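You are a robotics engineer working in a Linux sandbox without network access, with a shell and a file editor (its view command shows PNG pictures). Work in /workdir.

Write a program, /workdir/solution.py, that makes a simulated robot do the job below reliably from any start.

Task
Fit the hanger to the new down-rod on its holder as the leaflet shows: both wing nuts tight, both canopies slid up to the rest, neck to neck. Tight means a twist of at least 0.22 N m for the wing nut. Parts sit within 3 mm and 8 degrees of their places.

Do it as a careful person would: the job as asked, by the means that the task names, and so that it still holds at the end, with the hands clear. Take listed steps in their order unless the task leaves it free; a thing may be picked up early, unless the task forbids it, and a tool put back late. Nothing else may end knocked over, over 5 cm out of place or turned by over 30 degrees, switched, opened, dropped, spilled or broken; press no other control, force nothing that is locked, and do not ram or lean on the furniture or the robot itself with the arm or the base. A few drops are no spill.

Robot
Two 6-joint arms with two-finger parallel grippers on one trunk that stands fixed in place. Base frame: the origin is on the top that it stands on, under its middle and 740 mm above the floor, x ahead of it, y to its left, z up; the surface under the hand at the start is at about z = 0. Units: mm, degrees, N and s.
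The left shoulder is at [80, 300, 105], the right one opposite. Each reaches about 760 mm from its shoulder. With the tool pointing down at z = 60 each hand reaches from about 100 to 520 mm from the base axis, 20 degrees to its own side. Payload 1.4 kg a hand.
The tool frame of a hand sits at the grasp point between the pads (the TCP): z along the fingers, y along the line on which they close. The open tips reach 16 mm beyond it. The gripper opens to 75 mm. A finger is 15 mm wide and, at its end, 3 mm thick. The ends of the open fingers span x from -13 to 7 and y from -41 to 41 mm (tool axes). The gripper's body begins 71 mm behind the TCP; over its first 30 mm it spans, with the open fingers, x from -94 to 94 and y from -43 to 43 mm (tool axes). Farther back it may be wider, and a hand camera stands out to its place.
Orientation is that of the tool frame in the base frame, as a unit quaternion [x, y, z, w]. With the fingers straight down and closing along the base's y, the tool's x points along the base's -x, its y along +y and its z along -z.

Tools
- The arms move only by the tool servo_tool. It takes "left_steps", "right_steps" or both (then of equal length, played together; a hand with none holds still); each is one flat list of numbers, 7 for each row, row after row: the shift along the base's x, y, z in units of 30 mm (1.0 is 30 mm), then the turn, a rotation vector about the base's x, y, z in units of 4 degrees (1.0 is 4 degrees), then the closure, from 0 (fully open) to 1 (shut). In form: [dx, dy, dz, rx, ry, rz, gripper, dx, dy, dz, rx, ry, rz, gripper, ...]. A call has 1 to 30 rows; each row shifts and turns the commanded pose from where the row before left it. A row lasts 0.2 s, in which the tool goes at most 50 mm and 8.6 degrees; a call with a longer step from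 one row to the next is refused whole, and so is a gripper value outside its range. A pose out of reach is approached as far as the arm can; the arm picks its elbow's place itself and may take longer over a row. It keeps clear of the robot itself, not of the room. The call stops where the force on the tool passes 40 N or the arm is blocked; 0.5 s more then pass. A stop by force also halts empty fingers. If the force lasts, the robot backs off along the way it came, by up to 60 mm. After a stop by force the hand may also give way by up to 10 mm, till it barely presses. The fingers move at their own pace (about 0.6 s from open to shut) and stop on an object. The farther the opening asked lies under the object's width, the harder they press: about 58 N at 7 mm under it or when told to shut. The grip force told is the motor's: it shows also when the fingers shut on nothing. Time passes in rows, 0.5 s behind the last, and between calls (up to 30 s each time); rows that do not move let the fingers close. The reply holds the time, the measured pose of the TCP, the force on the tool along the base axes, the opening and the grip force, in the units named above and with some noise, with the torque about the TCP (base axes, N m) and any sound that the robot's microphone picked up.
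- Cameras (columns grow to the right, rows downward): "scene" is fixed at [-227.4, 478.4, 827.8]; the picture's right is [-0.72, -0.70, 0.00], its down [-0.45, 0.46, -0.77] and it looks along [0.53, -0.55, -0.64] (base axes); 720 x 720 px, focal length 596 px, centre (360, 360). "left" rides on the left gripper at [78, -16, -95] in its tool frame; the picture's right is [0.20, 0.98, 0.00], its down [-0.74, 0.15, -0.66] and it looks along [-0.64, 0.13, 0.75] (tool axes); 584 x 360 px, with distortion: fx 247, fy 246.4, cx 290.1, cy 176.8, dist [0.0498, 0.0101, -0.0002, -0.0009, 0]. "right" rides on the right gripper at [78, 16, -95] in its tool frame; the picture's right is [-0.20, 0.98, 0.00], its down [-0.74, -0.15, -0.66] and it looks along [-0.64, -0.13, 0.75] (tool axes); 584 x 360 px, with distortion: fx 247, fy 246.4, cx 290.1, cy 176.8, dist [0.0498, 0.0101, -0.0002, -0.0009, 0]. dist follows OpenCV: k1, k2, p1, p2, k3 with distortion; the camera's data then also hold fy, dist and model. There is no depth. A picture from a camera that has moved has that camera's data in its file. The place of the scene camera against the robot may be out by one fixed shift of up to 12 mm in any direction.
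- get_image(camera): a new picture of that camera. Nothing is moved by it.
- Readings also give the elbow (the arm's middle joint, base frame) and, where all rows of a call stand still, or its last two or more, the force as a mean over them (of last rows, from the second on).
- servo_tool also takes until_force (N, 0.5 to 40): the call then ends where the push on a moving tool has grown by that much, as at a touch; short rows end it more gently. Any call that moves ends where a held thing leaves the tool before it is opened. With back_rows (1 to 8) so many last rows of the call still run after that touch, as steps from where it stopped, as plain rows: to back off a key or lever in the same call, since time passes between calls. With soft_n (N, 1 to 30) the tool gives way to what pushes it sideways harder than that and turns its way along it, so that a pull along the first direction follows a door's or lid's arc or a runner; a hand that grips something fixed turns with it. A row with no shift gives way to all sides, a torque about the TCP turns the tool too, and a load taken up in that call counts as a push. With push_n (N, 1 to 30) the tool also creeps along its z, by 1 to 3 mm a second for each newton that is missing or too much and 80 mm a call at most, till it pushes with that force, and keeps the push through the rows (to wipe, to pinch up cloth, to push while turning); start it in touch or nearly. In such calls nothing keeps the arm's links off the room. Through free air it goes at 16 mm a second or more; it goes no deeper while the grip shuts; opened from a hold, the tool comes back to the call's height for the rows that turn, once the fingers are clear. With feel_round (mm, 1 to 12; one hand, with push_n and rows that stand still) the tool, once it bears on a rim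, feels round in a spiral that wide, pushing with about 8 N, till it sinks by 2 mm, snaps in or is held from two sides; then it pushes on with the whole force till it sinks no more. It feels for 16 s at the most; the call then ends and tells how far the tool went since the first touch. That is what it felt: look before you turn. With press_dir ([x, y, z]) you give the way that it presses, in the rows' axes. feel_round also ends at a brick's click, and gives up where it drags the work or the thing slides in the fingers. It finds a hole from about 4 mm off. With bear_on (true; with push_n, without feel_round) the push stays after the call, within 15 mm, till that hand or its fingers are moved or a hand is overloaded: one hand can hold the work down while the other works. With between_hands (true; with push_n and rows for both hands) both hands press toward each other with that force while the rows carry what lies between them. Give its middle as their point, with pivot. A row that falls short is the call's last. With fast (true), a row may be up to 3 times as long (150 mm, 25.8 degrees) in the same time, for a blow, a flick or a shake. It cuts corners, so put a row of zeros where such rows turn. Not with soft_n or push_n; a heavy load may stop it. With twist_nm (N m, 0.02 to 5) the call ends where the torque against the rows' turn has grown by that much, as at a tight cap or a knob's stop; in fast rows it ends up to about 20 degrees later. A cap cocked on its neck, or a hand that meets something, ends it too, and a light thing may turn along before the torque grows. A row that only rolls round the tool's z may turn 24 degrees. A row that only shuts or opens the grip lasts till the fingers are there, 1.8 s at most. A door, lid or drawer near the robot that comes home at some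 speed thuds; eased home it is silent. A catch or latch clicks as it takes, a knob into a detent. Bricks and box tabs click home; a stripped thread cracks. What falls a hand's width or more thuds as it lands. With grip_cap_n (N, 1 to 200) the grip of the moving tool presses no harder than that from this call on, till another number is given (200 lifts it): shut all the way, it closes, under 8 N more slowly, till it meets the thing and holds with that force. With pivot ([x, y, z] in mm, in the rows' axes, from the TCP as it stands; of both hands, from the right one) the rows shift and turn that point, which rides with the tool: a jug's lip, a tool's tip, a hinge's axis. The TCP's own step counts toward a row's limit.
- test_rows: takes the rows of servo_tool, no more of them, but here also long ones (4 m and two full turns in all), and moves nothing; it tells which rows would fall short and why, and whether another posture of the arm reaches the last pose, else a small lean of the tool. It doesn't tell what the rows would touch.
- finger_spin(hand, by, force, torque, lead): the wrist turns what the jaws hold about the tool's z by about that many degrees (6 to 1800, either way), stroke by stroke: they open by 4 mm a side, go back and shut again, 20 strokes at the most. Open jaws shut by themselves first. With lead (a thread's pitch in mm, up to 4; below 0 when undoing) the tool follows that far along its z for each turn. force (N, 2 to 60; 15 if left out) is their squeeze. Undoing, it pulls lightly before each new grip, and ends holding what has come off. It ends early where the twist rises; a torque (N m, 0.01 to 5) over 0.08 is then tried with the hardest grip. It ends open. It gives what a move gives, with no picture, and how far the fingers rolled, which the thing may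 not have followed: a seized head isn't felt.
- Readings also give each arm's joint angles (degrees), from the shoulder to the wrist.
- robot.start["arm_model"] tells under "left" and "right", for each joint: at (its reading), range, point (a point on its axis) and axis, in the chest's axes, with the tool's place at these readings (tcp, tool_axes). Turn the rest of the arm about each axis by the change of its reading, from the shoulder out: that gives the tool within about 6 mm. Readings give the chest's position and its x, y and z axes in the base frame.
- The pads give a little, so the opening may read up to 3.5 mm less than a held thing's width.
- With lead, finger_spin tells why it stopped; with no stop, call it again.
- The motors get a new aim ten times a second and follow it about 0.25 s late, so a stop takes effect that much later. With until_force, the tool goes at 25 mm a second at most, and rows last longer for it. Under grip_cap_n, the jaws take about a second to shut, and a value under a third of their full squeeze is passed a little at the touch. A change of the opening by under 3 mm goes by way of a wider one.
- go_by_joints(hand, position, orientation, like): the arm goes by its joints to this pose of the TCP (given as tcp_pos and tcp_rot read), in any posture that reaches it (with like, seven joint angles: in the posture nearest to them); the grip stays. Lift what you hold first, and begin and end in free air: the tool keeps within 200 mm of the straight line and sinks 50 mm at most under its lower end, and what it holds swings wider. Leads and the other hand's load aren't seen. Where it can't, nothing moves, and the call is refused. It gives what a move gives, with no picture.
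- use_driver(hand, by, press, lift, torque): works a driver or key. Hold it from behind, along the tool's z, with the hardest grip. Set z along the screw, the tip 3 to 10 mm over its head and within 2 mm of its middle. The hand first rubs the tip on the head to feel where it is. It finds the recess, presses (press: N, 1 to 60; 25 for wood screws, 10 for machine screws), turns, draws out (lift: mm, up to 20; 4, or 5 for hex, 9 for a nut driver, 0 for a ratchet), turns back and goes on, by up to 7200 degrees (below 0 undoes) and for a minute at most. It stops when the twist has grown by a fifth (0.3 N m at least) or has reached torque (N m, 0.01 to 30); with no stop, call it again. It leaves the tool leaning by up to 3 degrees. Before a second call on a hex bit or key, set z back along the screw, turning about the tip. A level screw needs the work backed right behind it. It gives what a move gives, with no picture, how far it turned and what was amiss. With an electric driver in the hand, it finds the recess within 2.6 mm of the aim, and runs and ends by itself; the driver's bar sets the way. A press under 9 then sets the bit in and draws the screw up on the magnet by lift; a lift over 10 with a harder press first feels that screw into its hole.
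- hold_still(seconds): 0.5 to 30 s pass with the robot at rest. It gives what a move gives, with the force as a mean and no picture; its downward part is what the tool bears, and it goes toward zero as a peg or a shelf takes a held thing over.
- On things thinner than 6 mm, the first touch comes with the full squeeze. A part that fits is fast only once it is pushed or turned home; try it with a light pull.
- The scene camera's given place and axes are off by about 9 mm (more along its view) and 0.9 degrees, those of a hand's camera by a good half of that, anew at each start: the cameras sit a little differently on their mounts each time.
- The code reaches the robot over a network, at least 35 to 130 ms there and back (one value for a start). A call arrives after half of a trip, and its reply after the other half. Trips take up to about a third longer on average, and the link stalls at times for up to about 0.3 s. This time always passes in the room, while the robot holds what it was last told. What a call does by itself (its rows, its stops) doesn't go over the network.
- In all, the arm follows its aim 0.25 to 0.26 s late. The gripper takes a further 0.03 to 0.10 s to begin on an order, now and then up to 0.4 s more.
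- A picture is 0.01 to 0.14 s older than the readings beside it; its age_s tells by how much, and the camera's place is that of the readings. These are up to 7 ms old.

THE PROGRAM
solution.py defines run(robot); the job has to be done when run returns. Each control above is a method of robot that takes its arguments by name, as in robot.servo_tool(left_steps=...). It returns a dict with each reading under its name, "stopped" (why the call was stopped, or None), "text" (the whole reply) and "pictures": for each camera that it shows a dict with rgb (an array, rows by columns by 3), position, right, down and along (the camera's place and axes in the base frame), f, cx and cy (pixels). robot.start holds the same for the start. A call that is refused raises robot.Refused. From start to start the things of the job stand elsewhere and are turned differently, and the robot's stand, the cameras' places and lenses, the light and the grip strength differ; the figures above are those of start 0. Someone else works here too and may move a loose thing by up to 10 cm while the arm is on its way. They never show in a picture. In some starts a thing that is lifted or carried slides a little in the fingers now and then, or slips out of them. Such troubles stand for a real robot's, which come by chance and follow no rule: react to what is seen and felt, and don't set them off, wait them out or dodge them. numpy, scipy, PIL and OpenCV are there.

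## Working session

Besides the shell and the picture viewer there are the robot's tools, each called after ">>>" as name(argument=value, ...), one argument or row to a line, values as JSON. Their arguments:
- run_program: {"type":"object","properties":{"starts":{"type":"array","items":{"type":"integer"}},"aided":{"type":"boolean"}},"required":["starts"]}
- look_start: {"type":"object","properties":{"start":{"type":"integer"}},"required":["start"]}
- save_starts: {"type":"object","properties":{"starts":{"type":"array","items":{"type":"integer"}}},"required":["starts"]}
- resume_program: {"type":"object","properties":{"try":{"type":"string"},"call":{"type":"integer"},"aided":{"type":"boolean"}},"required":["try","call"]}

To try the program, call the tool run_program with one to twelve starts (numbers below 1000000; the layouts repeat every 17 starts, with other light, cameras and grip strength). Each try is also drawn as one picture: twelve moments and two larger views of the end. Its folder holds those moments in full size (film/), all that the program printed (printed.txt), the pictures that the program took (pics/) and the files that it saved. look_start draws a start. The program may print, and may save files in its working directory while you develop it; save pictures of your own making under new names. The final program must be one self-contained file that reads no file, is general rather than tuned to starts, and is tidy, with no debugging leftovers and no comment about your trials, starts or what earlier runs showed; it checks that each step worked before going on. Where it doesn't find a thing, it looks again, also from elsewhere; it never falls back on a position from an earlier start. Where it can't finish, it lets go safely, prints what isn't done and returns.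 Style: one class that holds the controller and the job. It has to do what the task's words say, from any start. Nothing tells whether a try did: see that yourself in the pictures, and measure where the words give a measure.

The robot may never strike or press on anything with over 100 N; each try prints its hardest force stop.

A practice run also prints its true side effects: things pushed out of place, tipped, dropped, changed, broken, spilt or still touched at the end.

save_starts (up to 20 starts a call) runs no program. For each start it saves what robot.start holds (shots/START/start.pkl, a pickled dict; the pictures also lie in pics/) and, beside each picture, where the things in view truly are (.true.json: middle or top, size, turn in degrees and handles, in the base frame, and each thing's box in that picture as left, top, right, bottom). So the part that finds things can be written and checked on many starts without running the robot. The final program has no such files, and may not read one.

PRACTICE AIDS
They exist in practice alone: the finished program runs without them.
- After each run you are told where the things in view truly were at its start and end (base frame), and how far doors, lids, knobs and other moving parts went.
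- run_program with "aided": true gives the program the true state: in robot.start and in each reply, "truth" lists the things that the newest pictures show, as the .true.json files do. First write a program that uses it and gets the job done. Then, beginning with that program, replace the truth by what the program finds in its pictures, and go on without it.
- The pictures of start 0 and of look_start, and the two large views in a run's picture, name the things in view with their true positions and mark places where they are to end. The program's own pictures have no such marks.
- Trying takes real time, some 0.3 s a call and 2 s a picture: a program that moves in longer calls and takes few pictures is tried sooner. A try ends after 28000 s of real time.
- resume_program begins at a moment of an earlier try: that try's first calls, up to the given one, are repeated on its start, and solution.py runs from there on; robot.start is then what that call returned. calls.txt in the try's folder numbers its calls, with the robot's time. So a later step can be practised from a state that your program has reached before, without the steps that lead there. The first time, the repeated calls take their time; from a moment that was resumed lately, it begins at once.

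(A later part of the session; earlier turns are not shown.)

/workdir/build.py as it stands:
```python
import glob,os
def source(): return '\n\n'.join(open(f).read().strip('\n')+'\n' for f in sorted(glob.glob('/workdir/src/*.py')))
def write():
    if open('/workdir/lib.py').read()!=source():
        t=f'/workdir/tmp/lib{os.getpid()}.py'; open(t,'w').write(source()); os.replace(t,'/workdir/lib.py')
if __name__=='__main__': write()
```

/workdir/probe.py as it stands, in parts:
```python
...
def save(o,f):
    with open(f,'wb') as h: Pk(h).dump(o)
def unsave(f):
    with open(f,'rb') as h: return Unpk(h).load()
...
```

```bash
cd /workdir; cat probe.py; cat fake.py | head -60; cat an/ckp.py; cat an/common.py
```

```text
import sys; sys.path.insert(0,'/workdir')
from lib import *
import resource,pickle,json,glob,os,re,time
np.set_printoptions(linewidth=200,suppress=True,precision=2)
LS=[-150,150,-250,150,150,50,0,-450,50,150,-400,-100,-100,150,50,-250,50]
def start_no(): return int(re.search(r'start(\d+)',os.getcwd()).group(1))
def origin(k): return np.array([460-50*(k%17==10),LS[k%17]+164,0.])
def truth_of(k):
    T={}
    for f in glob.glob(f'/workdir/shots/{k%17}/pics/*.true.json'):
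        for t in json.load(open(f))['things']: T[(t['name'],tuple(t['centre']))]=t
    return [t for t in T.values() if 'size' in t and 'plug' not in t['name'] and 'leaflet' not in t['name']]
KIND={'hanger bolt':BOLT,'hanger strap':STRAP,'brass bush':BUSH,'new down-rod':ROD,'rubber reel':REEL,'wide washer':WASHER,'wing nut':NUT,'new canopy':CANOPY}
KINDS_BY={k.name:k for k in KIND.values()}
def true_things(k):
    out=[]
    for t in truth_of(k):
        kind=KIND[t['name']]; plain=t['tilt'] in ((90,) if kind is CANOPY else (0,1))
        out.append(Record(kind=kind,frame=pose(np.array(t['centre'])-origin(k)+[0,0,{ROD:.5}.get(0,0)] if 0 else np.array(t['centre'])-origin(k),turn(Z,t['yaw']+30*(kind is BOLT))),spread=spread_of(2,2,.7,.5,.5,2),plain=plain,done=False,staged=False))
    for t in out:
        if t.kind is CANOPY and not t.plain: t.frame=pose(t.frame[:3,3],t.frame[:3,:3]@turn(Y,56.7*SIGN.get(k%17,1)))
    return out
SIGN={}
class Counter:
    def __init__(s,robot,n=0): s.r=robot; s.n=n; s.start=robot.start; s.Refused=getattr(robot,'Refused',Exception); s.texts=open('texts.txt','a'); s.truth={}; s.now=[]
    def __getattr__(s,name):
        def f(**k):
            s.n+=1; r=getattr(s.r,name)(**k)
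            for t in r.get('truth') or []: s.truth[(t['name'],tuple(t.get('centre',())))]=t
            if r.get('truth'): s.now=r['truth']
            if r.get('truth'): json.dump(list(s.truth.values()),open('truth.json','w'))
            if name!='get_image': s.texts.write(f'#{s.n} {name} { {a:(b if "steps" not in a else len(b)//7) for a,b in k.items()} }\n{r.get("text")}\n'); s.texts.flush()
            return r
        return f
class Pk(pickle.Pickler):
    def persistent_id(s,o): return o.name if isinstance(o,Record) and hasattr(o,'pinches') else 'Y' if o is Y else None
class Unpk(pickle.Unpickler):
    def persistent_load(s,n): return Y if n=='Y' else KINDS_BY[n]
def save(o,f):
    with open(f,'wb') as h: Pk(h).dump(o)
def unsave(f):
    with open(f,'rb') as h: return Unpk(h).load()
class Dev(HangerFitter):
    def __init__(s,robot):
        s.logf=open('log.txt','a'); s.t0=time.process_time()
        if robot.start.get('time_s',0)>0.5:
            src,n=open('/workdir/resume.txt').read().split(); s.__dict__.update(unsave(f'/workdir/runs/{src}/ck{int(n):04d}.pk')); s.robot=Counter(robot,int(n)); s.resumed=True; s.upgrade()
        else: s.resumed=False; super().__init__(Counter(robot))
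    def upgrade(s):
        for t in s.things: t.staged=getattr(t,'staged',False)
        for a in s.arms.values(): a.stops=getattr(a,'stops',0)
        if 'fitted' not in s.__dict__:
            done=[t for t in s.things if t.done]; s.fitted=[None]*13
            for k,st in enumerate(STEPS):
                c=[t for t in done if t.kind is st.kind]
                if c: s.fitted[k]=min(c,key=lambda t:np.linalg.norm(t.frame[:3,3]-st.targets[0].frames[0][:3,3])); done=[t for t in done if t is not s.fitted[k]]
            for t in s.things: t.moves=t.replans=0; t.hanging=False; t.plan=getattr(t,'plan',None)
            s.misses,s.upset,s.setbacks,s.last_seen=[],False,0,None; s.__dict__.pop('bolts'); s.__dict__.pop('rod')
            for a in s.arms.values(): a.expected=a.reading; a.trimming=.5; a.lens=lens_of(s.robot.get_image(camera=a.name)['pictures'][a.name])
    def note(s,reply):
        super().note(reply)
        if reply.get('time_s',0)>3300: raise RuntimeError('time cap')
    def get_ready(s):
        if not s.resumed: super().get_ready(); s.say('stand',s.errors[:3]+np.r_[origin(start_no())[:2],0])
    def trim(s,arm):
        root=ROOTS[arm.name]; unit_sag=gravity_torques(arm.joints,[(6,1.0,arm.load.grip[:3,3] if arm.load else np.zeros(3))])
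        with open('sag.txt','a') as f: print(json.dumps([s.robot.n,arm.name,arm.load.thing.kind.name if arm.load else '',difference(arm.reading,arm.expected).round(2).tolist(),(arm.joints-joints_for(root,arm.expected)).round(3).tolist(),unit_sag.round(3).tolist(),arm.way.tolist()]),file=f)
        super().trim(arm)
    def say(s,*a):
        a=[round(float(x),2) if isinstance(x,(float,np.floating)) else x for x in a]
        print(f'#{s.robot.n} t{s.reply.get("time_s",0):.0f} c{time.process_time()-s.t0:.0f}',*a,file=s.logf,flush=True)
    def checkpoint(s,tag=''):
        d={k:v for k,v in s.__dict__.items() if k not in('robot','logf','t0','resumed','last','fits','views')}; d['reply']={k:v for k,v in s.reply.items() if k!='pictures'}
        save(d,'ck%04d.pk'%s.robot.n); s.say('CHECKPOINT',tag,'rss',resource.getrusage(resource.RUSAGE_SELF).ru_maxrss//1024)
    def look(s,arm):
        v=super().look(arm); v.n=s.robot.n; v.hand=arm.name; s.keep(v); s.say('look',arm.name[0],int(v.anchored),v.found.share,int(v.found.total),v.found.loose); return v
    def keep(s,v):
        arm=s.arms[v.hand]
        save(Record(jpg=cv2.imencode('.png',v.rgb)[1],lens=v.lens,camera=v.camera,tool=v.tool,width=v.width,hand=v.hand,n=v.n,anchored=v.anchored,things=s.things,load=arm.load,links={h:link_frames(s.root(a),s.posture(a)) for h,a in s.arms.items()},stand=s.stand()),'v%04d.pk'%v.n)
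    def refine(s,arm,thing,view,*a,**k):
        f=thing.frame; ok=super().refine(arm,thing,view,*a,**k); s.say('  refine',thing.kind.name,ok,s.last.share,int(s.last.total),difference(s.last.frame,f),thing.frame[:3,3],*s.true_of(thing)); s.keep(view); return ok
    def refine_grip(s,arm,view,*a,**k):
        f=arm.load.grip; ok=super().refine_grip(arm,view,*a,**k); s.say('  grip',ok,[(round(x.share,2),int(x.total)) for x in s.fits].__repr__().replace('np.float64',''),difference(arm.load.grip,f),'sd',np.linalg.norm(arm.load.spread,axis=1),*s.true_of(arm.load.thing)); s.keep(view); return ok
    def true_of(s,thing):
        c=[np.array(t['centre'])-origin(start_no()) for t in s.robot.now if KIND.get(t['name']) is thing.kind and 'centre' in t]
        if not c: return []
        c=min(c,key=lambda c:np.linalg.norm(c-thing.frame[:3,3])); return ['T(%d %d %d)'%tuple(c),'E(%.1f %.1f %.1f)'%tuple(thing.frame[:3,3]-c)]
    def inspect(s):
        super().inspect()
        if getattr(s,'test_push',0) and all(s.fitted):
            s.test_push=0; s.say('TESTPUSH'); s.push_canopy(s.fitted[-1],STEPS[-1].targets[0]); super().inspect()
import sys,pickle,os,numpy as np,time
sys.path.insert(0,'/workdir')
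from lib import *
class Fake:
    def __init__(s,k):
        s.start=pickle.load(open(f'/workdir/shots/{k}/start.pkl','rb')); s.r=dict(s.start); s.rows=0
        s.p={h:pose(s.r[h+'_tcp_pos'],Rotation.from_quat(s.r[h+'_tcp_rot']).as_matrix()) for h in HANDS}
    def servo_tool(s,**k):
        for h in HANDS:
            for r in np.reshape(k.get(h+'_steps',[]),(-1,7)):
                assert np.linalg.norm(r[:3])*30<=50 and np.linalg.norm(r[3:6])*4<=8.6
                s.p[h]=nudged(s.p[h],np.r_[r[:3]*30,r[3:6]*4]); s.rows+=1; s.r[h+'_gripper_width']=75*(1-r[6])
            s.r[h+'_tcp_pos']=s.p[h][:3,3]; s.r[h+'_tcp_rot']=Rotation.from_matrix(s.p[h][:3,:3]).as_quat()
        s.r['stopped']=None; s.r['text']=''; return dict(s.r)
    def hold_still(s,seconds): return dict(s.r)
    def get_image(s,camera): return dict(pictures={camera:{}})
if __name__=='__main__':
    k=int(sys.argv[1]); d=f'/workdir/tmp/fake_start{k}'; os.makedirs(d,exist_ok=True); os.chdir(d); import solution; r=Fake(k); solution.run(r); print(r.rows,'rows')
from common import *
import os; os.chdir('/workdir/tmp')
import probe,fake
from probe import *
def at_ck(run,n):
    s=HangerFitter(fake.Fake(int(run.split('start')[1])%17)); s.__dict__.update(unsave(f'/workdir/runs/{run}/ck{n:04d}.pk')); s.say=lambda *a:print('  ',*a); return s
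def blockers(s,arm,tool,balls,solids):
    root=s.root(arm); j,c=s.reach_costs(arm,tool[None]); fr=link_frames(root,j)
    P=np.r_[apply(tool,balls[:,:3]),np.concatenate([carried(fr[:,l],b)[0] for l,b in LINK_BALLS])]; R=np.r_[balls[:,3],np.concatenate([b[:,3] for l,b in LINK_BALLS])]
    d=distances(solids,P)-R; m=np.unravel_index(d.argmin(),d.shape); tb=(P[:,2]-R)
    return f'c{c[0]:.1f} sol{m[0]} at {solids[m[0],:3].round()} ball{m[1]}/{len(balls)} {balls[min(m[1],len(balls)-1)].round()} d{d.min():.1f} table {tb.min():.1f} j {j[0].round()}'
import sys; sys.path.insert(0,'/workdir'); sys.path.insert(0,'/workdir/tmp')
import build; build.write()
from lib import *
from mont import mont
import pickle,glob,time,json,re
np.set_printoptions(linewidth=200,suppress=True,precision=2)
LS=[-150,150,-250,150,150,50,0,-450,50,150,-400,-100,-100,150,50,-250,50]
NOM=pickle.load(open('/workdir/an/fing.pk','rb'))[2]
def load(run,pat='s*.pkl'):
    V=[]
    for f in sorted(glob.glob(f'/workdir/runs/{run}/{pat}')):
        p=pickle.load(open(f,'rb'))
        if p['cam']=='scene': continue
        h=p['cam']; s=p['state']
        v=Record(hand=h,rgb=p['rgb'],lens=lens_of(p),given=camera_of(p),camera=camera_of(p),hidden=None,fields={},name=f.split('/')[-1][:-4],run=run,width=s[h+'_gripper_width'],tool=pose(s[h+'_tcp_pos'],Rotation.from_quat(s[h+'_tcp_rot']).as_matrix()),tag=p.get('tag'),truth=p.get('truth'),aim=p.get('aim'))
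        v.q=joints_for(ROOTS[h],v.given@inverse(NOM[h])); V.append(v)
    return V
def draw(view,lines,scale=2,crop=None,col=(0,255,255),gamma=1):
    im=view.rgb[...,::-1]; x0,y0,x1,y1=crop or (0,0,*view.lens.size)
    im=cv2.resize(cv2.getRectSubPix(np.ascontiguousarray(im),(int(x1-x0),int(y1-y0)),(x0+(int(x1-x0)-1)/2,y0+(int(y1-y0)-1)/2)),None,fx=scale,fy=scale,interpolation=cv2.INTER_CUBIC)
    if gamma!=1: im=(255*(im/255.)**gamma).astype(np.uint8)
    for k,l in enumerate(lines):
        if l is None: continue
        px=l.pixels if hasattr(l,'pixels') else l
        for p in (px-[x0,y0]+0.5)*scale-0.5: cv2.circle(im,(int(np.clip(p[0],-1e4,1e4)*16),int(np.clip(p[1],-1e4,1e4)*16)),12,[col,(255,0,255),(0,0,255),(255,255,0)][k%4],-1,cv2.LINE_AA,4)
    return im
def calibrated(name='cal2.pk'):
    V,XS,D,PL=pickle.load(open('/workdir/an/'+name,'rb'))
    return V,XS,D,PL
def rgb_of(v):
    if v.rgb is None:
        v.rgb=pickle.load(open(f'/workdir/runs/{v.run}/{v.name}.pkl','rb'))['rgb']; c=v.camera; v.camera=v.mount; v.hidden=gripper_mask(v,np.eye(4),v.width); v.camera=c; v.fields={}
    return v
def seeing(V,p,border=15):
    p=np.array(p,float); out=[]
    for v in V:
        d=(p-v.camera[:3,3])@v.camera[:3,2]
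        if d>20 and in_frame(v.lens,project(v,p),border): out.append((d,v))
    for d,v in sorted(out,key=lambda t:t[0]):
        px=project(v,p).astype(int)
        if not rgb_of(v).hidden[max(0,px[1]-border):px[1]+border,max(0,px[0]-border):px[0]+border].any(): yield v
def zoom(v,p,r,lines=(),size=195,gamma=.7):
    px=project(v,np.array(p,float)); s=max(4,int(r*v.lens.focal[0]/((p-v.camera[:3,3])@v.camera[:3,2]))); return draw(v,lines,size/(2*s),(px[0]-s,px[1]-s,px[0]+s,px[1]+s),gamma=gamma)
from itertools import islice
def truth_list(k):
    T={}
    for f in glob.glob(f'/workdir/shots/{k%17}/pics/*.true.json'):
        for t in json.load(open(f))['things']: T[(t['name'],tuple(t['centre']))]=t
    return [t for t in T.values() if 'size' in t and 'plug' not in t['name'] and 'leaflet' not in t['name']]
def run_truth(V,run):
    T={}
    for v in V:
        if v.run==run:
            for t in v.truth or []:
                if 'size' in t and 'plug' not in t['name'] and 'leaflet' not in t['name']: T[(t['name'],tuple(t['centre']))]=t
    return list(T.values())
def to_bench(k,c): return np.array(c,float)-[460-50*(k%17==10),LS[k%17]+164,0]
def grid(ims,cols):
    ims=list(ims); h=max(i.shape[0] for i in ims); w=max(i.shape[1] for i in ims); ims=[cv2.copyMakeBorder(i,0,h-i.shape[0],0,w-i.shape[1],0) for i in ims]; ims+=[ims[0]*0]*(-len(ims)%cols)
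    return np.vstack([np.hstack(ims[i:i+cols]) for i in range(0,len(ims),cols)])
```

```bash
cd /workdir/an; cat > t70.py <<'E'
from ckp import *
for d in sorted(glob.glob('/workdir/runs/0[12]*')):
    fs=sorted(glob.glob(d+'/v*.pk'))[:16]
    if not fs: continue
    S={'left':[],'right':[]}; M={'left':[],'right':[]}; A={'left':[],'right':[]}
    for f in fs:
        try: v=unsave(f)
        except Exception as e: continue
        im=cv2.imdecode(v.jpg,1); S[v.hand].append((im.min(2)>=245).mean()); M[v.hand].append(np.median(im[:200].mean(2))); A[v.hand].append(v.anchored)
    row=[(h,len(S[h]),np.median(S[h]),np.median(M[h]),np.mean(A[h])) for h in S if S[h]]
    if any(r[2]>0.04 or r[3]<45 or r[3]>200 for r in row): print(d[14:],*['%s n%d sat %.2f med %.0f anch %.2f |'%r for r in row])
print(len(glob.glob('/workdir/runs/0[12]*')))
E
timeout 500 python t70.py; tail -3 ../runs/016_start106/log.txt | cut -c1-200; tail -3 ../runs/017_start116/log.txt | cut -c1-200
```

```text
111
#86 t192 c62 views [18, 20, 23, 29, 31, 33, 37, 39, 41, 43, 45, 47, 49, 51, 53, 55, 57, 59, 61, 66, 68, 70, 72, 74, 76, 78, 80, 82, 84, 86]
#86 t192 c62 CHECKPOINT surveyed
#87 t197 c62 end [-2.5   1.75  0.81]
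#81 t201 c60 views [18, 20, 22, 28, 30, 32, 36, 38, 40, 42, 44, 46, 48, 50, 52, 54, 59, 62, 64, 66, 68, 70, 72, 74, 77, 79, 81]
#81 t201 c60 CHECKPOINT surveyed
#82 t206 c60 end [1.62 1.51 0.69]
```

```bash
cd /workdir/an; for d in ../runs/0[12]*; do echo -n "$(basename $d | sed 's/_start/:/'):$(ls $d/v*.pk 2>/dev/null | wc -l) "; done | fold -w 200 | head -20; ls ../runs/016_start106 | head; sed -i 's/r\[2\]>0.04 or r\[3\]<45 or r\[3\]>200/r[2]>0.012 or r[3]<75 or r[3]>170/' t70.py; timeout 500 python t70.py
```

```text
010:4:16 010:8:28 011:4:46 011:8:44 012:25:77 012:4:18 012:8:74 013:25:38 013:4:38 013:5:39 013:8:39 014:8:37 015:8:19 016:102:30 016:103:30 016:104:28 016:105:32 016:106:30 016:107:29 016:108:28 016:
109:28 016:110:29 017:111:30 017:112:28 017:113:30 017:114:31 017:115:32 017:116:27 017:117:29 017:118:31 018:208:122 018:212:166 019:221:103 019:222:101 019:225:67 019:229:47 019:234:241 019:235:63 0
19:237:119 020:234:0 020:237:0 020:300:0 020:301:0 021:340:336 021:341:346 021:344:287 021:348:369 021:351:444 021:353:310 022:511:219 022:512:254 022:513:234 022:515:246 022:516:90 022:517:237 022:51
9:212 022:520:378 022:522:240 022:523:282 022:525:262 022:526:453 023:680:220 023:682:257 023:683:208 023:684:227 023:686:109 023:687:214 023:688:254 023:689:214 023:690:269 023:691:280 023:694:264 02
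3:696:360 024:851:259 024:852:284 024:853:10 024:854:234 024:855:329 024:856:280 024:859:221 024:862:368 024:863:230 024:864:216 024:865:265 024:866:102 025:1020:267 025:1022:308 025:1023:421 025:1025
:206 025:1026:331 025:1027:224 025:1028:209 025:1029:224 025:1030:222 025:1031:225 025:1032:233 025:1036:280 026:1023:17 027:1023:51 028:1190:0 028:1191:0 028:1192:0 028:1193:0 028:1194:0 028:1196:0 0
28:1197:0 028:1199:0 028:1203:0 028:1204:0 028:1205:0 028:1206:0 calls.txt
ck0086.pk
film.png
log.txt
printed.txt
solution.py
texts.txt
truth.json
v0018.pk
v0020.pk
016_start102 left n11 sat 0.00 med 139 anch 0.91 | right n5 sat 0.01 med 132 anch 1.00 |
016_start106 left n13 sat 0.00 med 134 anch 0.92 | right n3 sat 0.00 med 182 anch 1.00 |
017_start112 left n7 sat 0.00 med 75 anch 0.86 | right n9 sat 0.00 med 104 anch 0.89 |
021_start341 left n13 sat 0.00 med 110 anch 1.00 | right n3 sat 0.00 med 184 anch 1.00 |
021_start344 left n13 sat 0.00 med 70 anch 0.92 | right n3 sat 0.00 med 165 anch 1.00 |
021_start348 left n13 sat 0.00 med 70 anch 1.00 | right n3 sat 0.00 med 117 anch 1.00 |
021_start351 left n13 sat 0.00 med 77 anch 0.92 | right n3 sat 0.02 med 94 anch 1.00 |
022_start523 left n13 sat 0.00 med 122 anch 1.00 | right n3 sat 0.00 med 173 anch 1.00 |
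022_start525 left n9 sat 0.00 med 156 anch 1.00 | right n7 sat 0.03 med 169 anch 1.00 |
023_start688 left n13 sat 0.00 med 107 anch 0.92 | right n3 sat 0.02 med 143 anch 1.00 |
024_start853 right n10 sat 0.01 med 180 anch 0.00 |
024_start856 left n13 sat 0.00 med 84 anch 0.92 | right n3 sat 0.00 med 56 anch 1.00 |
024_start862 left n13 sat 0.00 med 96 anch 1.00 | right n3 sat 0.00 med 73 anch 1.00 |
025_start1022 left n10 sat 0.00 med 138 anch 0.80 | right n6 sat 0.01 med 174 anch 0.83 |
111
```

```bash
cd /workdir; cat runs/028_start1199/printed.txt | uniq -c; wc -l runs/028_start1199/calls.txt; tail -70 runs/028_start1199/calls.txt | cut -c1-110 | awk 'NR%1==0' | head -70; ls runs/028_start1199/pics | grep png | tail -24 | tr '\n' ' '
```

```text
      1 Setback with the reel: the reel is not where it should be.
      2 Setback with the second canopy: no way was found to take the canopy.
      1 Setback with the second canopy: the canopy is not where it should be.
     17 Setback with the second canopy: no way was found to take the canopy.
      1 Stopped: the second canopy could not be fitted
      1 Not fitted: the second canopy
875 runs/028_start1199/calls.txt
806 1373.2 s servo_tool
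807 1373.3 s get_image
808 1376.4 s servo_tool
809 1376.5 s get_image
810 1388.9 s servo_tool
811 1389.9 s servo_tool
812 1390.0 s get_image
813 1394.5 s servo_tool
814 1394.6 s get_image
815 1397.5 s servo_tool
816 1397.6 s get_image
817 1401.3 s servo_tool
818 1401.4 s get_image
819 1405.0 s servo_tool
820 1405.1 s get_image
821 1410.5 s servo_tool
822 1410.6 s get_image
823 1414.1 s servo_tool
824 1414.2 s get_image
825 1416.8 s servo_tool
826 1416.8 s get_image
827 1420.3 s servo_tool
828 1420.3 s get_image
829 1427.3 s servo_tool
830 1428.1 s servo_tool
831 1428.1 s get_image
832 1430.9 s servo_tool
833 1430.9 s get_image
834 1435.3 s servo_tool
835 1435.3 s get_image
836 1441.2 s servo_tool
837 1441.3 s get_image
838 1447.4 s servo_tool
839 1447.4 s get_image
840 1451.1 s servo_tool
841 1451.2 s get_image
842 1455.7 s servo_tool
843 1455.7 s get_image
844 1461.2 s servo_tool
845 1461.2 s get_image
846 1466.9 s servo_tool
847 1467.0 s get_image
848 1472.2 s servo_tool
849 1473.1 s servo_tool
850 1473.2 s get_image
851 1477.7 s servo_tool
852 1477.7 s get_image
853 1480.6 s servo_tool
854 1480.7 s get_image
855 1483.6 s servo_tool
856 1483.6 s get_image
857 1486.7 s servo_tool
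858 1486.8 s get_image
859 1489.7 s servo_tool
860 1489.8 s get_image
861 1492.7 s servo_tool
862 1492.7 s get_image
863 1496.0 s servo_tool
864 1496.1 s get_image
865 1500.4 s servo_tool
866 1500.5 s get_image
867 1505.5 s servo_tool
868 1505.6 s get_image
869 1508.8 s servo_tool
870 1508.8 s get_image
871 1512.0 s servo_tool
872 1512.1 s get_image
873 1518.6 s servo_tool
874 1518.7 s get_image
875 1552.6 s servo_tool
884_left.png 886_left.png 889_left.png 891_left.png 893_left.png 896_left.png 898_left.png 900_left.png 902_left.png 904_left.png 906_left.png 909_right.png 911_right.png 913_right.png 915_right.png 917_right.png 919_right.png 921_right.png 923_right.png 925_right.png 927_right.png 929_right.png 931_right.png 934_right.png 
```

```bash
cd /workdir; sed -n '740,806p' runs/028_start1199/calls.txt | awk '{printf "%s:%s:%s ", $1,$2,substr($4,1,1)}' | fold -w 200; echo; ls runs/028_start1199/pics | grep png | tail -64 | head -40 | tr '\n' ' '; python - <<'E'
from PIL import Image,ImageDraw
import glob
fs=sorted(glob.glob('runs/028_start1199/pics/*.png'))[-56:-32]
W,H=438,270
im=Image.new('RGB',(W*4,H*6))
for i,f in enumerate(fs[:24]):
    p=Image.open(f).resize((W,H)); ImageDraw.Draw(p).text((5,5),f.split('/')[-1],fill=(255,255,0)); im.paste(p,((i%4)*W,(i//4)*H))
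im.save('tmp/a.png')
E
```

```text
740:1241.0:s 741:1242.6:s 742:1244.2:s 743:1245.6:s 744:1247.1:s 745:1248.7:s 746:1250.3:s 747:1251.9:s 748:1253.4:s 749:1255.2:s 750:1256.4:s 751:1256.5:g 752:1257.8:s 753:1259.0:s 754:1261.2:s 755:1
261.2:g 756:1264.3:s 757:1266.4:s 758:1275.2:s 759:1280.2:s 760:1280.3:g 761:1282.4:s 762:1282.5:g 763:1284.0:s 764:1285.2:s 765:1287.2:s 766:1290.6:s 767:1290.6:g 768:1296.5:s 769:1296.5:g 770:1300.8
:s 771:1302.0:s 772:1304.2:s 773:1304.2:g 774:1309.5:s 775:1310.7:s 776:1310.7:g 777:1315.2:s 778:1315.3:g 779:1317.9:s 780:1317.9:g 781:1322.7:s 782:1323.8:s 783:1323.9:g 784:1328.6:s 785:1328.7:g 78
6:1331.3:s 787:1331.4:g 788:1340.1:s 789:1341.0:s 790:1341.1:g 791:1345.7:s 792:1345.8:g 793:1348.8:s 794:1348.9:g 795:1351.2:s 796:1351.3:g 797:1357.2:s 798:1357.3:g 799:1363.0:s 800:1364.0:s 801:136
4.1:g 802:1368.1:s 803:1368.1:g 804:1370.4:s 805:1370.5:g 806:1373.2:s 
765_right.png 770_right.png 772_right.png 776_right.png 779_left.png 781_left.png 786_left.png 789_left.png 791_left.png 794_left.png 807_left.png 811_left.png 816_right.png 818_right.png 823_right.png 826_right.png 830_right.png 833_left.png 835_left.png 837_left.png 840_right.png 842_right.png 844_right.png 847_left.png 849_left.png 851_left.png 853_left.png 855_left.png 858_right.png 861_right.png 863_right.png 865_right.png 867_right.png 870_left.png 872_left.png 874_left.png 876_left.png 878_left.png 880_left.png 882_left.png 
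```

View /workdir/tmp/a.png

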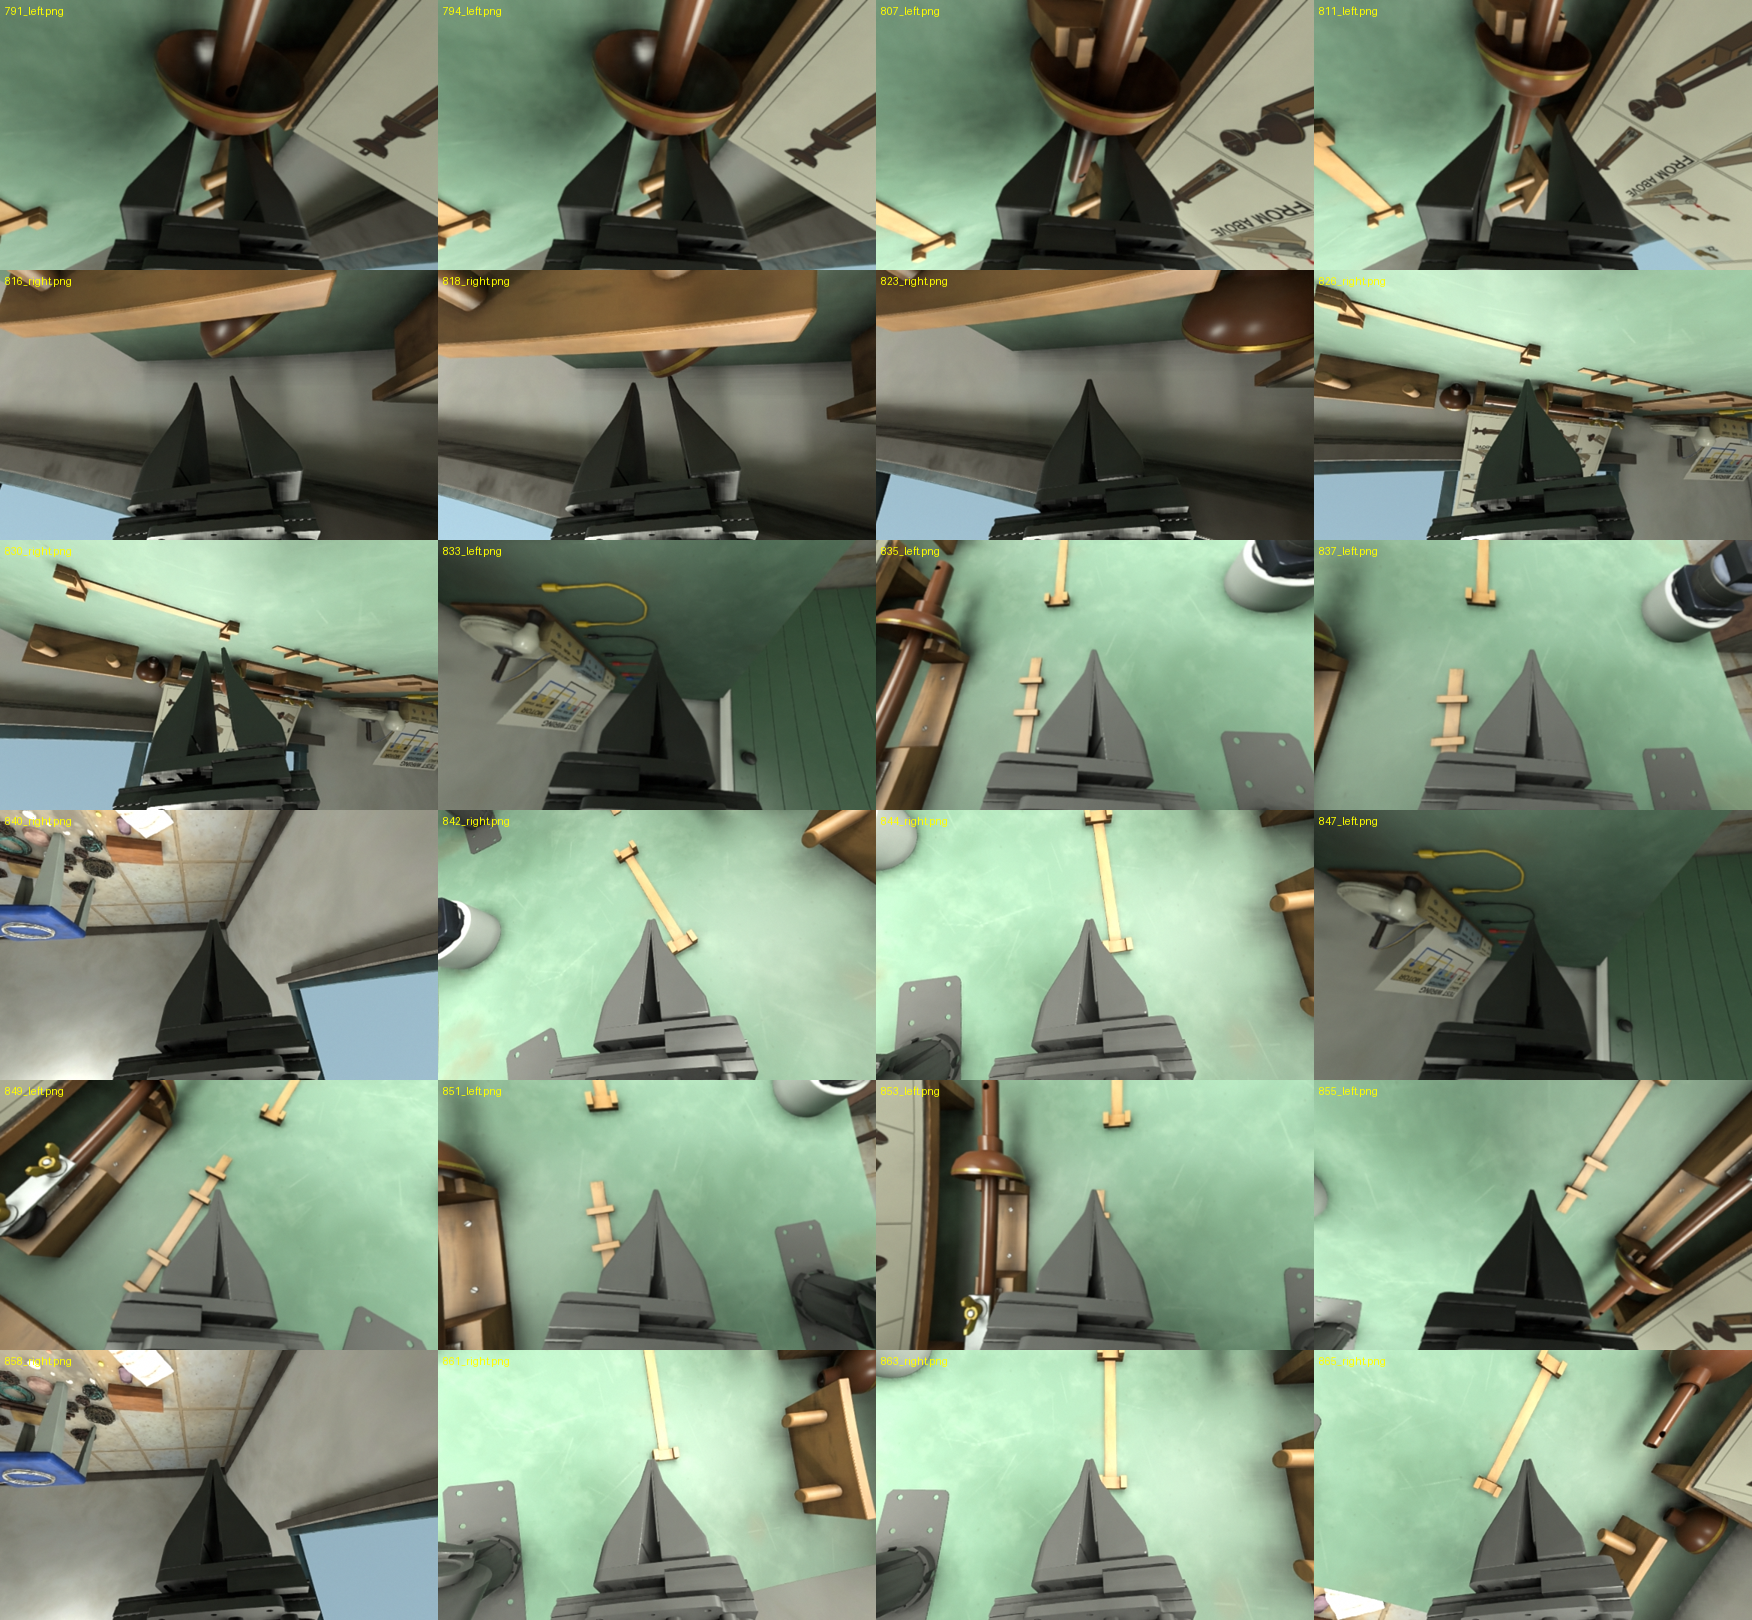

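```bash
cd /workdir; cat src/d_planning.py
```

```text
# --------------------------------------------------------------------------
# Clearance and paths
# --------------------------------------------------------------------------

UPPER_ARM = block(-40, 40, -50, 50, -40, 300)


def carried(frames, balls):
    """The middles of balls that ride with frames: (frames, balls, 3)."""
    return balls[:, :3] @ frames[:, :3, :3].transpose(0, 2, 1) + frames[:, None, :3, 3]


def gaps_to(solids, points, radii, beyond=60.0):
    """For each set of balls its least distance to the solids, up to beyond."""
    gaps = np.full(len(points), beyond)
    middles = points.mean(1)
    spans = (np.linalg.norm(points - middles[:, None], axis=2) + radii).max(1)
    near = distances(solids, middles) < spans + beyond
    for solid, sets in zip(solids[:, None], near):
        if sets.any():
            found = distances(solid, points[sets].reshape(-1, 3)).reshape(-1, len(radii))
            gaps[sets] = np.minimum(gaps[sets], (found - radii).min(1))
    return gaps


def clearance(root, joints, balls, solids, spare=0.0):
    """The least gap of the arm and the tool's balls to the solids and the table; all but the fingertips keep spare."""
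    frames = link_frames(root, np.atleast_2d(joints))
    low = balls[:, 2] > -30
    arm = np.concatenate([carried(frames[:, link], link_balls) for link, link_balls in LINK_BALLS], 1)
    groups = [(carried(frames[:, 6], balls[part]), balls[part, 3]) for part in (low, ~low)]
    groups.append((arm, np.concatenate([link_balls[:, 3] for _, link_balls in LINK_BALLS])))
    gaps = [np.minimum(gaps_to(solids, points, radii), (points[..., 2] - radii).min(1))
            for points, radii in groups]
    upper_arm = np.linalg.inv(frames[:, 1]) @ frames[:, 6]
    own = gaps_to(UPPER_ARM, carried(upper_arm, balls[~low]), balls[~low, 3])
    return np.minimum(gaps[0], np.min([*gaps[1:], own], 0) - spare)


def arm_solids(frames):
    return np.concatenate([moved(UPPER_ARM, frames[1]), block(-100, 35, -50, 50, -40, 285, frames[2]),
                           block(-105, 45, -60, 60, -40, 110, frames[3]),
                           block(-100, 105, -65, 65, -200, TIP, frames[6])])


def through(postures, step=2.5):
    """Postures in small steps along straight lines in joint space."""
    path = [np.array(postures[:1])]
    for start, end in zip(postures, postures[1:]):
        count = int(np.abs((end - start) * [1, 1, 1, 0.6, 0.6, 0.35]).max() / step) + 1
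        path.append(np.linspace(start, end, count + 1)[1:])
    return np.concatenate(path)


def way_out(root, joints, balls, solids):
    """The posture a short straight way off along which the gap to everything grows most."""
    shifts = unit(lattice((-1, 0, 1), (-1, 0, 1), (0.1, 0.5, 2)))[:, None] * np.array([[8], [20], [40], [60]])
    postures = joints_for(root, all_shifted(np.tile(tool_at(root, joints), (*shifts.shape[:2], 1, 1)), shifts))
    gaps = clearance(root, postures.reshape(-1, 6), balls, solids).reshape(shifts.shape[:2])
    return postures[(gaps @ [4, 3, 2, 1] + 20 * np.minimum(joint_margin(postures).min(1), 3)).argmax(), -1]


def free_paths(root, start, goal, balls, solids, wanted, offsets):
    """Paths in joint space that keep the wanted gap, or near their ends the gap that these have; the plainest first.

    The joints' limits lie off their nominal places by the offsets.
    """
    ends = np.minimum(clearance(root, [start, goal], balls, solids) - 1, wanted)
    chance, exits = np.random.default_rng(0), []
    for attempt in range(200):
        if attempt == 7:
            exits = [way_out(root, joints, balls, solids) for joints in (start, goal)]
        first, last = exits or (start, goal)
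        if attempt < 14:
            lift = np.array([0, -4.0 * (attempt % 7), 0, 0, 0, 0])
            vias = [first + lift, last + lift]
        else:
            spread = np.array([8, 14, 14, 16, 10, 15]) * (0.5 + attempt / 130)
            vias = [first + share * (last - first) + chance.normal([0, -20, 8, 0, 0, 0], spread)
                    for share in np.sort(chance.uniform(-0.2, 1.2, 2)).clip(0, 1)]
            if attempt % 2:
                first, last = [start, goal] + chance.normal([0, -4, 1, 0, 0, 0], [1.5, 2, 2, 2, 0, 0], (2, 6))
        vias = np.clip([first, *vias, last], JOINT_LOW + offsets + 2, JOINT_HIGH + offsets - 2)
        path = through([start, *vias, goal] if attempt else [start, goal])
        places = tool_at(root, path)[:, :3, 3]
        need = np.minimum(ends[:, None] + 0.2 * np.linalg.norm(places - places[[0, -1], None], axis=2), wanted).min(0)
        need -= np.abs(need) * 0.6 * min(1, attempt // 20 / 5)
        if all((clearance(root, path[k::4], balls, solids) >= need[k::4]).all() for k in (2, 0, 1, 3) if k < len(path)):
            yield path


def between(start, end, count):
    """Poses along the straight line from start, which is left out, to end."""
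    step = difference(end, start)
    return np.array([nudged(start, step * (k + 1) / count) for k in range(count)])


# --------------------------------------------------------------------------
# Grasps
# --------------------------------------------------------------------------


def grasps_of(kind, frame):
    """Tool poses that pinch the part where it lies, and the width of each."""
    if kind.holds:
        tools, widths = frame @ np.array([hold for hold, _ in kind.holds]), np.array([width for _, width in kind.holds])
        return tools[tools[:, 2, 2] < -0.2], widths[tools[:, 2, 2] < -0.2]
    pinches = kind.pinches[np.abs(kind.pinches[:, 3:6] @ frame[2, :3]) < 0.72]
    points, closing = apply(frame, pinches[:, :3]), pinches[:, 3:6] @ frame[:3, :3].T
    down = unit(closing * closing[:, 2:] - Z)
    tools = np.tile(np.eye(4), (len(TILTS), len(pinches), 1, 1))
    for tool, tilt in zip(tools, TILTS):
        tool[:, :3, :3] = np.stack([np.cross(closing, down), closing, down], -1) @ turn(Y, -tilt)
        pads = {depth: pad_point(tilt, depth) for depth in set(pinches[:, 7])}
        tool[:, :3, 3] = points - np.einsum("nij,nj->ni", tool[:, :3, :3], [pads[depth] for depth in pinches[:, 7]])
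    return tools.reshape(-1, 4, 4), np.tile(pinches[:, 6], len(TILTS))


def awkward_grasps(kind, frame, chance, count=40000):
    """Tool poses in any attitude whose pads cover two opposite points of the part, at the cost of being askew.

    Each comes with a lead: the direction in the tool's frame along which the hand moves in.
    """
    pinches = kind.all_pinches[chance.integers(len(kind.all_pinches), size=count)]
    across = pinches[:, 3:6] @ frame[:3, :3].T
    closing = unit(across + chance.normal(0, 0.25, (count, 3)) * chance.uniform(size=(count, 1)) ** 0.5)
    aside = unit(np.cross(closing, chance.normal(-Z, 0.6, (count, 3))))
    tools = np.tile(np.eye(4), (count, 1, 1))
    tools[:, :3, :3] = np.stack([aside, closing, np.cross(aside, closing)], -1)
    pads = chance.uniform([-8, 0, 6], [3.5, 0, 14.5], (count, 3))
    tools[:, :3, 3] = apply(frame, pinches[:, :3]) - np.einsum("nij,nj->ni", tools[:, :3, :3], pads)
    half = np.einsum("ni,nij->nj", across, tools[:, :3, :3]) * pinches[:, 6:7] / 2
    x, _, z = np.array([pads - half, pads + half]).transpose(2, 0, 1)
    cover = np.min([TIP - z, PAD[-1, 1] - x, 0.7 * (x - np.interp(z, PAD[:, 0], PAD[:, 2]))], (0, 1))
    skew = np.degrees(np.arccos((across * closing).sum(1).clip(-1, 1)))
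    swing = np.radians(chance.choice([0, 0, -20, 20, -40, 40], count))
    leads = np.c_[np.sin(swing), np.zeros(count), np.cos(swing)]
    keep = (cover > 1.5) & (skew < 27) & ((tools[:, 2, :3] * leads).sum(1) < -0.3)
    costs = (skew / 14) ** 2 + np.maximum(4 - cover, 0) / 1.5 + swing ** 2 + pinches[:, :3] ** 2 @ [1e-3, 1e-3, 0]
    return Record(tools=tools[keep], widths=pinches[keep, 6], leads=leads[keep], costs=costs[keep])


def all_shifted(frames, shifts):
    frames = np.array(frames)
    frames[..., :3, 3] += shifts
    return frames


def backed(tools, distance, leads=Z):
    """Tool poses drawn back along the fingers, or along another direction of their own."""
    return all_shifted(tools, -distance * np.einsum("...ij,...j->...i", tools[..., :3, :3], leads))


def visits(tools, away=None, leads=Z):
    """The stages through which a hand comes to these poses and leaves them, each with the gap wanted there."""
    lifted = all_shifted(tools, 2.5 * Z)
    last = backed(tools, 25, leads) if away is None else all_shifted(tools, away)
    return [(lifted, 2.5), (backed(lifted, 10, leads), 8), (backed(tools, 40, leads), 15), (last, 10)]


def blind_costs(kind, frame, cameras, solids):
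    """Costs for cameras from which more of the part is hidden behind the solids than from the best of them."""
    near = solids[distances(solids, frame[None, :3, 3])[:, 0] < 110]
    hidden = screened(near, cameras[:, :3, 3], apply(frame, kind.surface[::200])).mean(1)
    return 8 * (hidden - hidden.min(initial=1)) ** 2


def cheapest(plans):
    return min(filter(None, plans), key=lambda plan: plan.cost, default=None)


def fits_between(kind, frame, tool, opening, lead, solids):
    """Whether the open fingers pass the part on their way in, and the part passes the solids on its way out."""
    surface = apply(frame, kind.surface)
    steps = np.array([backed(tool, distance, lead) for distance in (0, 6, 14, 25)])
    return (gaps_to_surface(surface, steps, gripper_balls("left", opening)).min() > 2
            and slides_freely(surface, steps[:, :3, 3] - tool[:3, 3], solids))


def gaps_to_surface(surface, tools, balls):
    gaps = cKDTree(surface).query(carried(tools, balls), distance_upper_bound=25)[0] - balls[:, 3]
    return gaps.min(1)


def slides_freely(surface, shifts, solids):
    """Whether a part, shifted so, comes no nearer to the solids than it is, or than a hair."""
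    dragged = np.concatenate([surface[::8] + shift for shift in shifts])
    return distances(solids, dragged).min() > min(distances(solids, surface[::8]).min(), 2) - 1


def shoving_poses(kind, frame, way, opening):
    """Tool poses just behind the part from which both fingertips push it along the level way."""
    surface, balls, tools = apply(frame, kind.surface), gripper_balls("left", opening)[:2 * len(FINGER_BALLS)], []
    for side, tilt, height in lattice((-1, 1), (-30, -15, 0, 15, 30, 45), (3, 6)):
        tool = pinching(frame[:3, 3] * [1, 1, 0] + height * Z, side * np.cross(Z, way), -Z, tilt, 0)
        line = all_shifted([tool] * 40, -2.0 * np.arange(40)[:, None] * way)
        near = np.flatnonzero(gaps_to_surface(surface, line, balls) < 4)
        if height < surface[:, 2].max() - 4 and 0 < len(near) and near[-1] < 39:
            tools.append(line[near[-1] + 1])
    return np.reshape(tools, (-1, 4, 4))


def is_pinched(kind, grip, width):
    """Whether both pads still cover a part at this pose in the tool's frame."""
    x, y, z = apply(grip, kind.surface).T
    covered = (z < TIP + 3) & (z > -15) & (x < PAD[-1, 1] + 2) & (x > np.interp(z, PAD[:, 0], PAD[:, 2]) - 2)
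    return all((covered & (np.abs(y - side * width / 2) < 3)).any() for side in (-1, 1))
```

```bash
cd /workdir; grep -n -i -A12 "^CANOPY\b\|^def canopy\|^BENCH_SOLIDS\|^ROOM_SOLIDS\|^WOOD_\|^FIXTURES" src/b_models.py | cut -c1-150 | head -120
```

```text
153:ROOM_SOLIDS = np.concatenate([
154-    block(-4, 25, -215, 215, 0, 305, pose((66, -157, 76), turn(Y, 21))), block(120, 275, -340, 26, 76, 200),
155-    block(55, 275, -380, 66, 58, 80), block(66, 275, -365, -325, 0, 60), block(66, 275, 11, 51, 0, 60),
156-    block(270, 400, -1200, 1200, 0, 900), block(198, 275, -1200, 330, 142, 182), block(240, 275, -1200, 330, 180, 900),
157-    block(5, 242, 379, 1200, 0, 13), drum(25, 0, 114, pose((31, 404, 0))), drum(101, 0, 74, pose((152, 478, 0))),
158-    block(60, 175, 455, 600, 0, 175), block(5, 80, 430, 1200, 0, 90), block(60, 275, 590, 1200, 0, 400),
159-    block(-255, -35, 320, 1200, 0, 14)])
160:BENCH_SOLIDS = np.r_[WOODEN_SOLIDS, ROOM_SOLIDS]
161-ROBOT_SOLIDS = np.concatenate([drum(55, 0, 60), block(-120, 35, -35, 35, 0, 1000)]
162-                              + [drum(60, 0, 150, pose((60, y, 0))) for y in (-300, 300)]
163-                              + [block(20, 100, y - 102, y + 102, 0, 5) for y in (-300, 300)])
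164-
165-
166-# --------------------------------------------------------------------------
167-# The parts, each in a frame at its middle with z along its bore or shank
168-# --------------------------------------------------------------------------
169-
170-
171-def bolt_mesh():
172-    return joined(lathe([(0, -21), (7.45, -21), (7.45, -16.1), (0, -16.1)], STEEL, 6),
--
230:def canopy_mesh():
231-    band = lathe([(38.8, 20), (40.15, 20), (40.15, 23.05), (38.8, 23.05)], BRASS, 36)
232-    return joined(lathe(CANOPY_PROFILE, BROWN, 36), band)
233-
234-
235:def canopy_holds():
236-    """Tool poses in the canopy's frame that pinch its rim or its neck and keep clear of the rest, with their widths."""
237-    wall = cKDTree(np.concatenate([np.linspace(a, b, 12) for a, b in zip(CANOPY_PROFILE, CANOPY_PROFILE[1:])]))
238-    holds = []
239-    for side, tilt in ((side, tilt) for side in (-1, 1) for tilt in TILTS):
240-        rim = pinching((39.2, -side * np.interp(tilt, (0, 60), (-2, 5)), 20), side * X, -Z, tilt, 4.5)
241-        necks = [(pinching((0, 0, z), side * Y, -X, tilt, depth), 27.0, (30, 39))
242-                 for z, depth in ((-21.5, 7), (-18, 4))]
243-        for tool, width, openings in [(rim, 3.0, (15,))] + necks:
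244-            balls = np.concatenate([gripper_balls("left", opening) for opening in openings])
245-            x, y, z = apply(tool, balls[:, :3]).T
246-            if (wall.query(np.c_[np.hypot(x, y), z])[0] - balls[:, 3]).min() > (2.5 if tool is rim else 1.1):
247-                holds += [(pose(rotation=turn(Z, angle)) @ tool, width) for angle in range(0, 360, 15)]
--
323:CANOPY = kind_of("canopy", 0.05, canopy_mesh(),
324-                 [drum(13.7, -26, -8), drum(24, -8, -3.5), drum(32, -3.5, 3), drum(40, 3, 26)],
325-                 np.r_[np.c_[ring(circle(25, 10), 12), np.full(10, 17)], [[0, 0, -14, 17]]],
326-                 [], 24, False, [(0, 0), (56.7, 0), (180, 0)], holds=canopy_holds(), slack=12,
327-                 spare=pinches_round((-22, -17), 27, (3,))
328-                 + [[*39.2 * out, 23.5, *side * out, 0, 3, 3] for out in circle(1, 36) for side in (-1, 1)])
329-KINDS = (CANOPY, ROD, STRAP, REEL, WASHER, BOLT, NUT, BUSH)
330-
331-
332-# --------------------------------------------------------------------------
333-# The leaflet's steps
334-# --------------------------------------------------------------------------
335-
```

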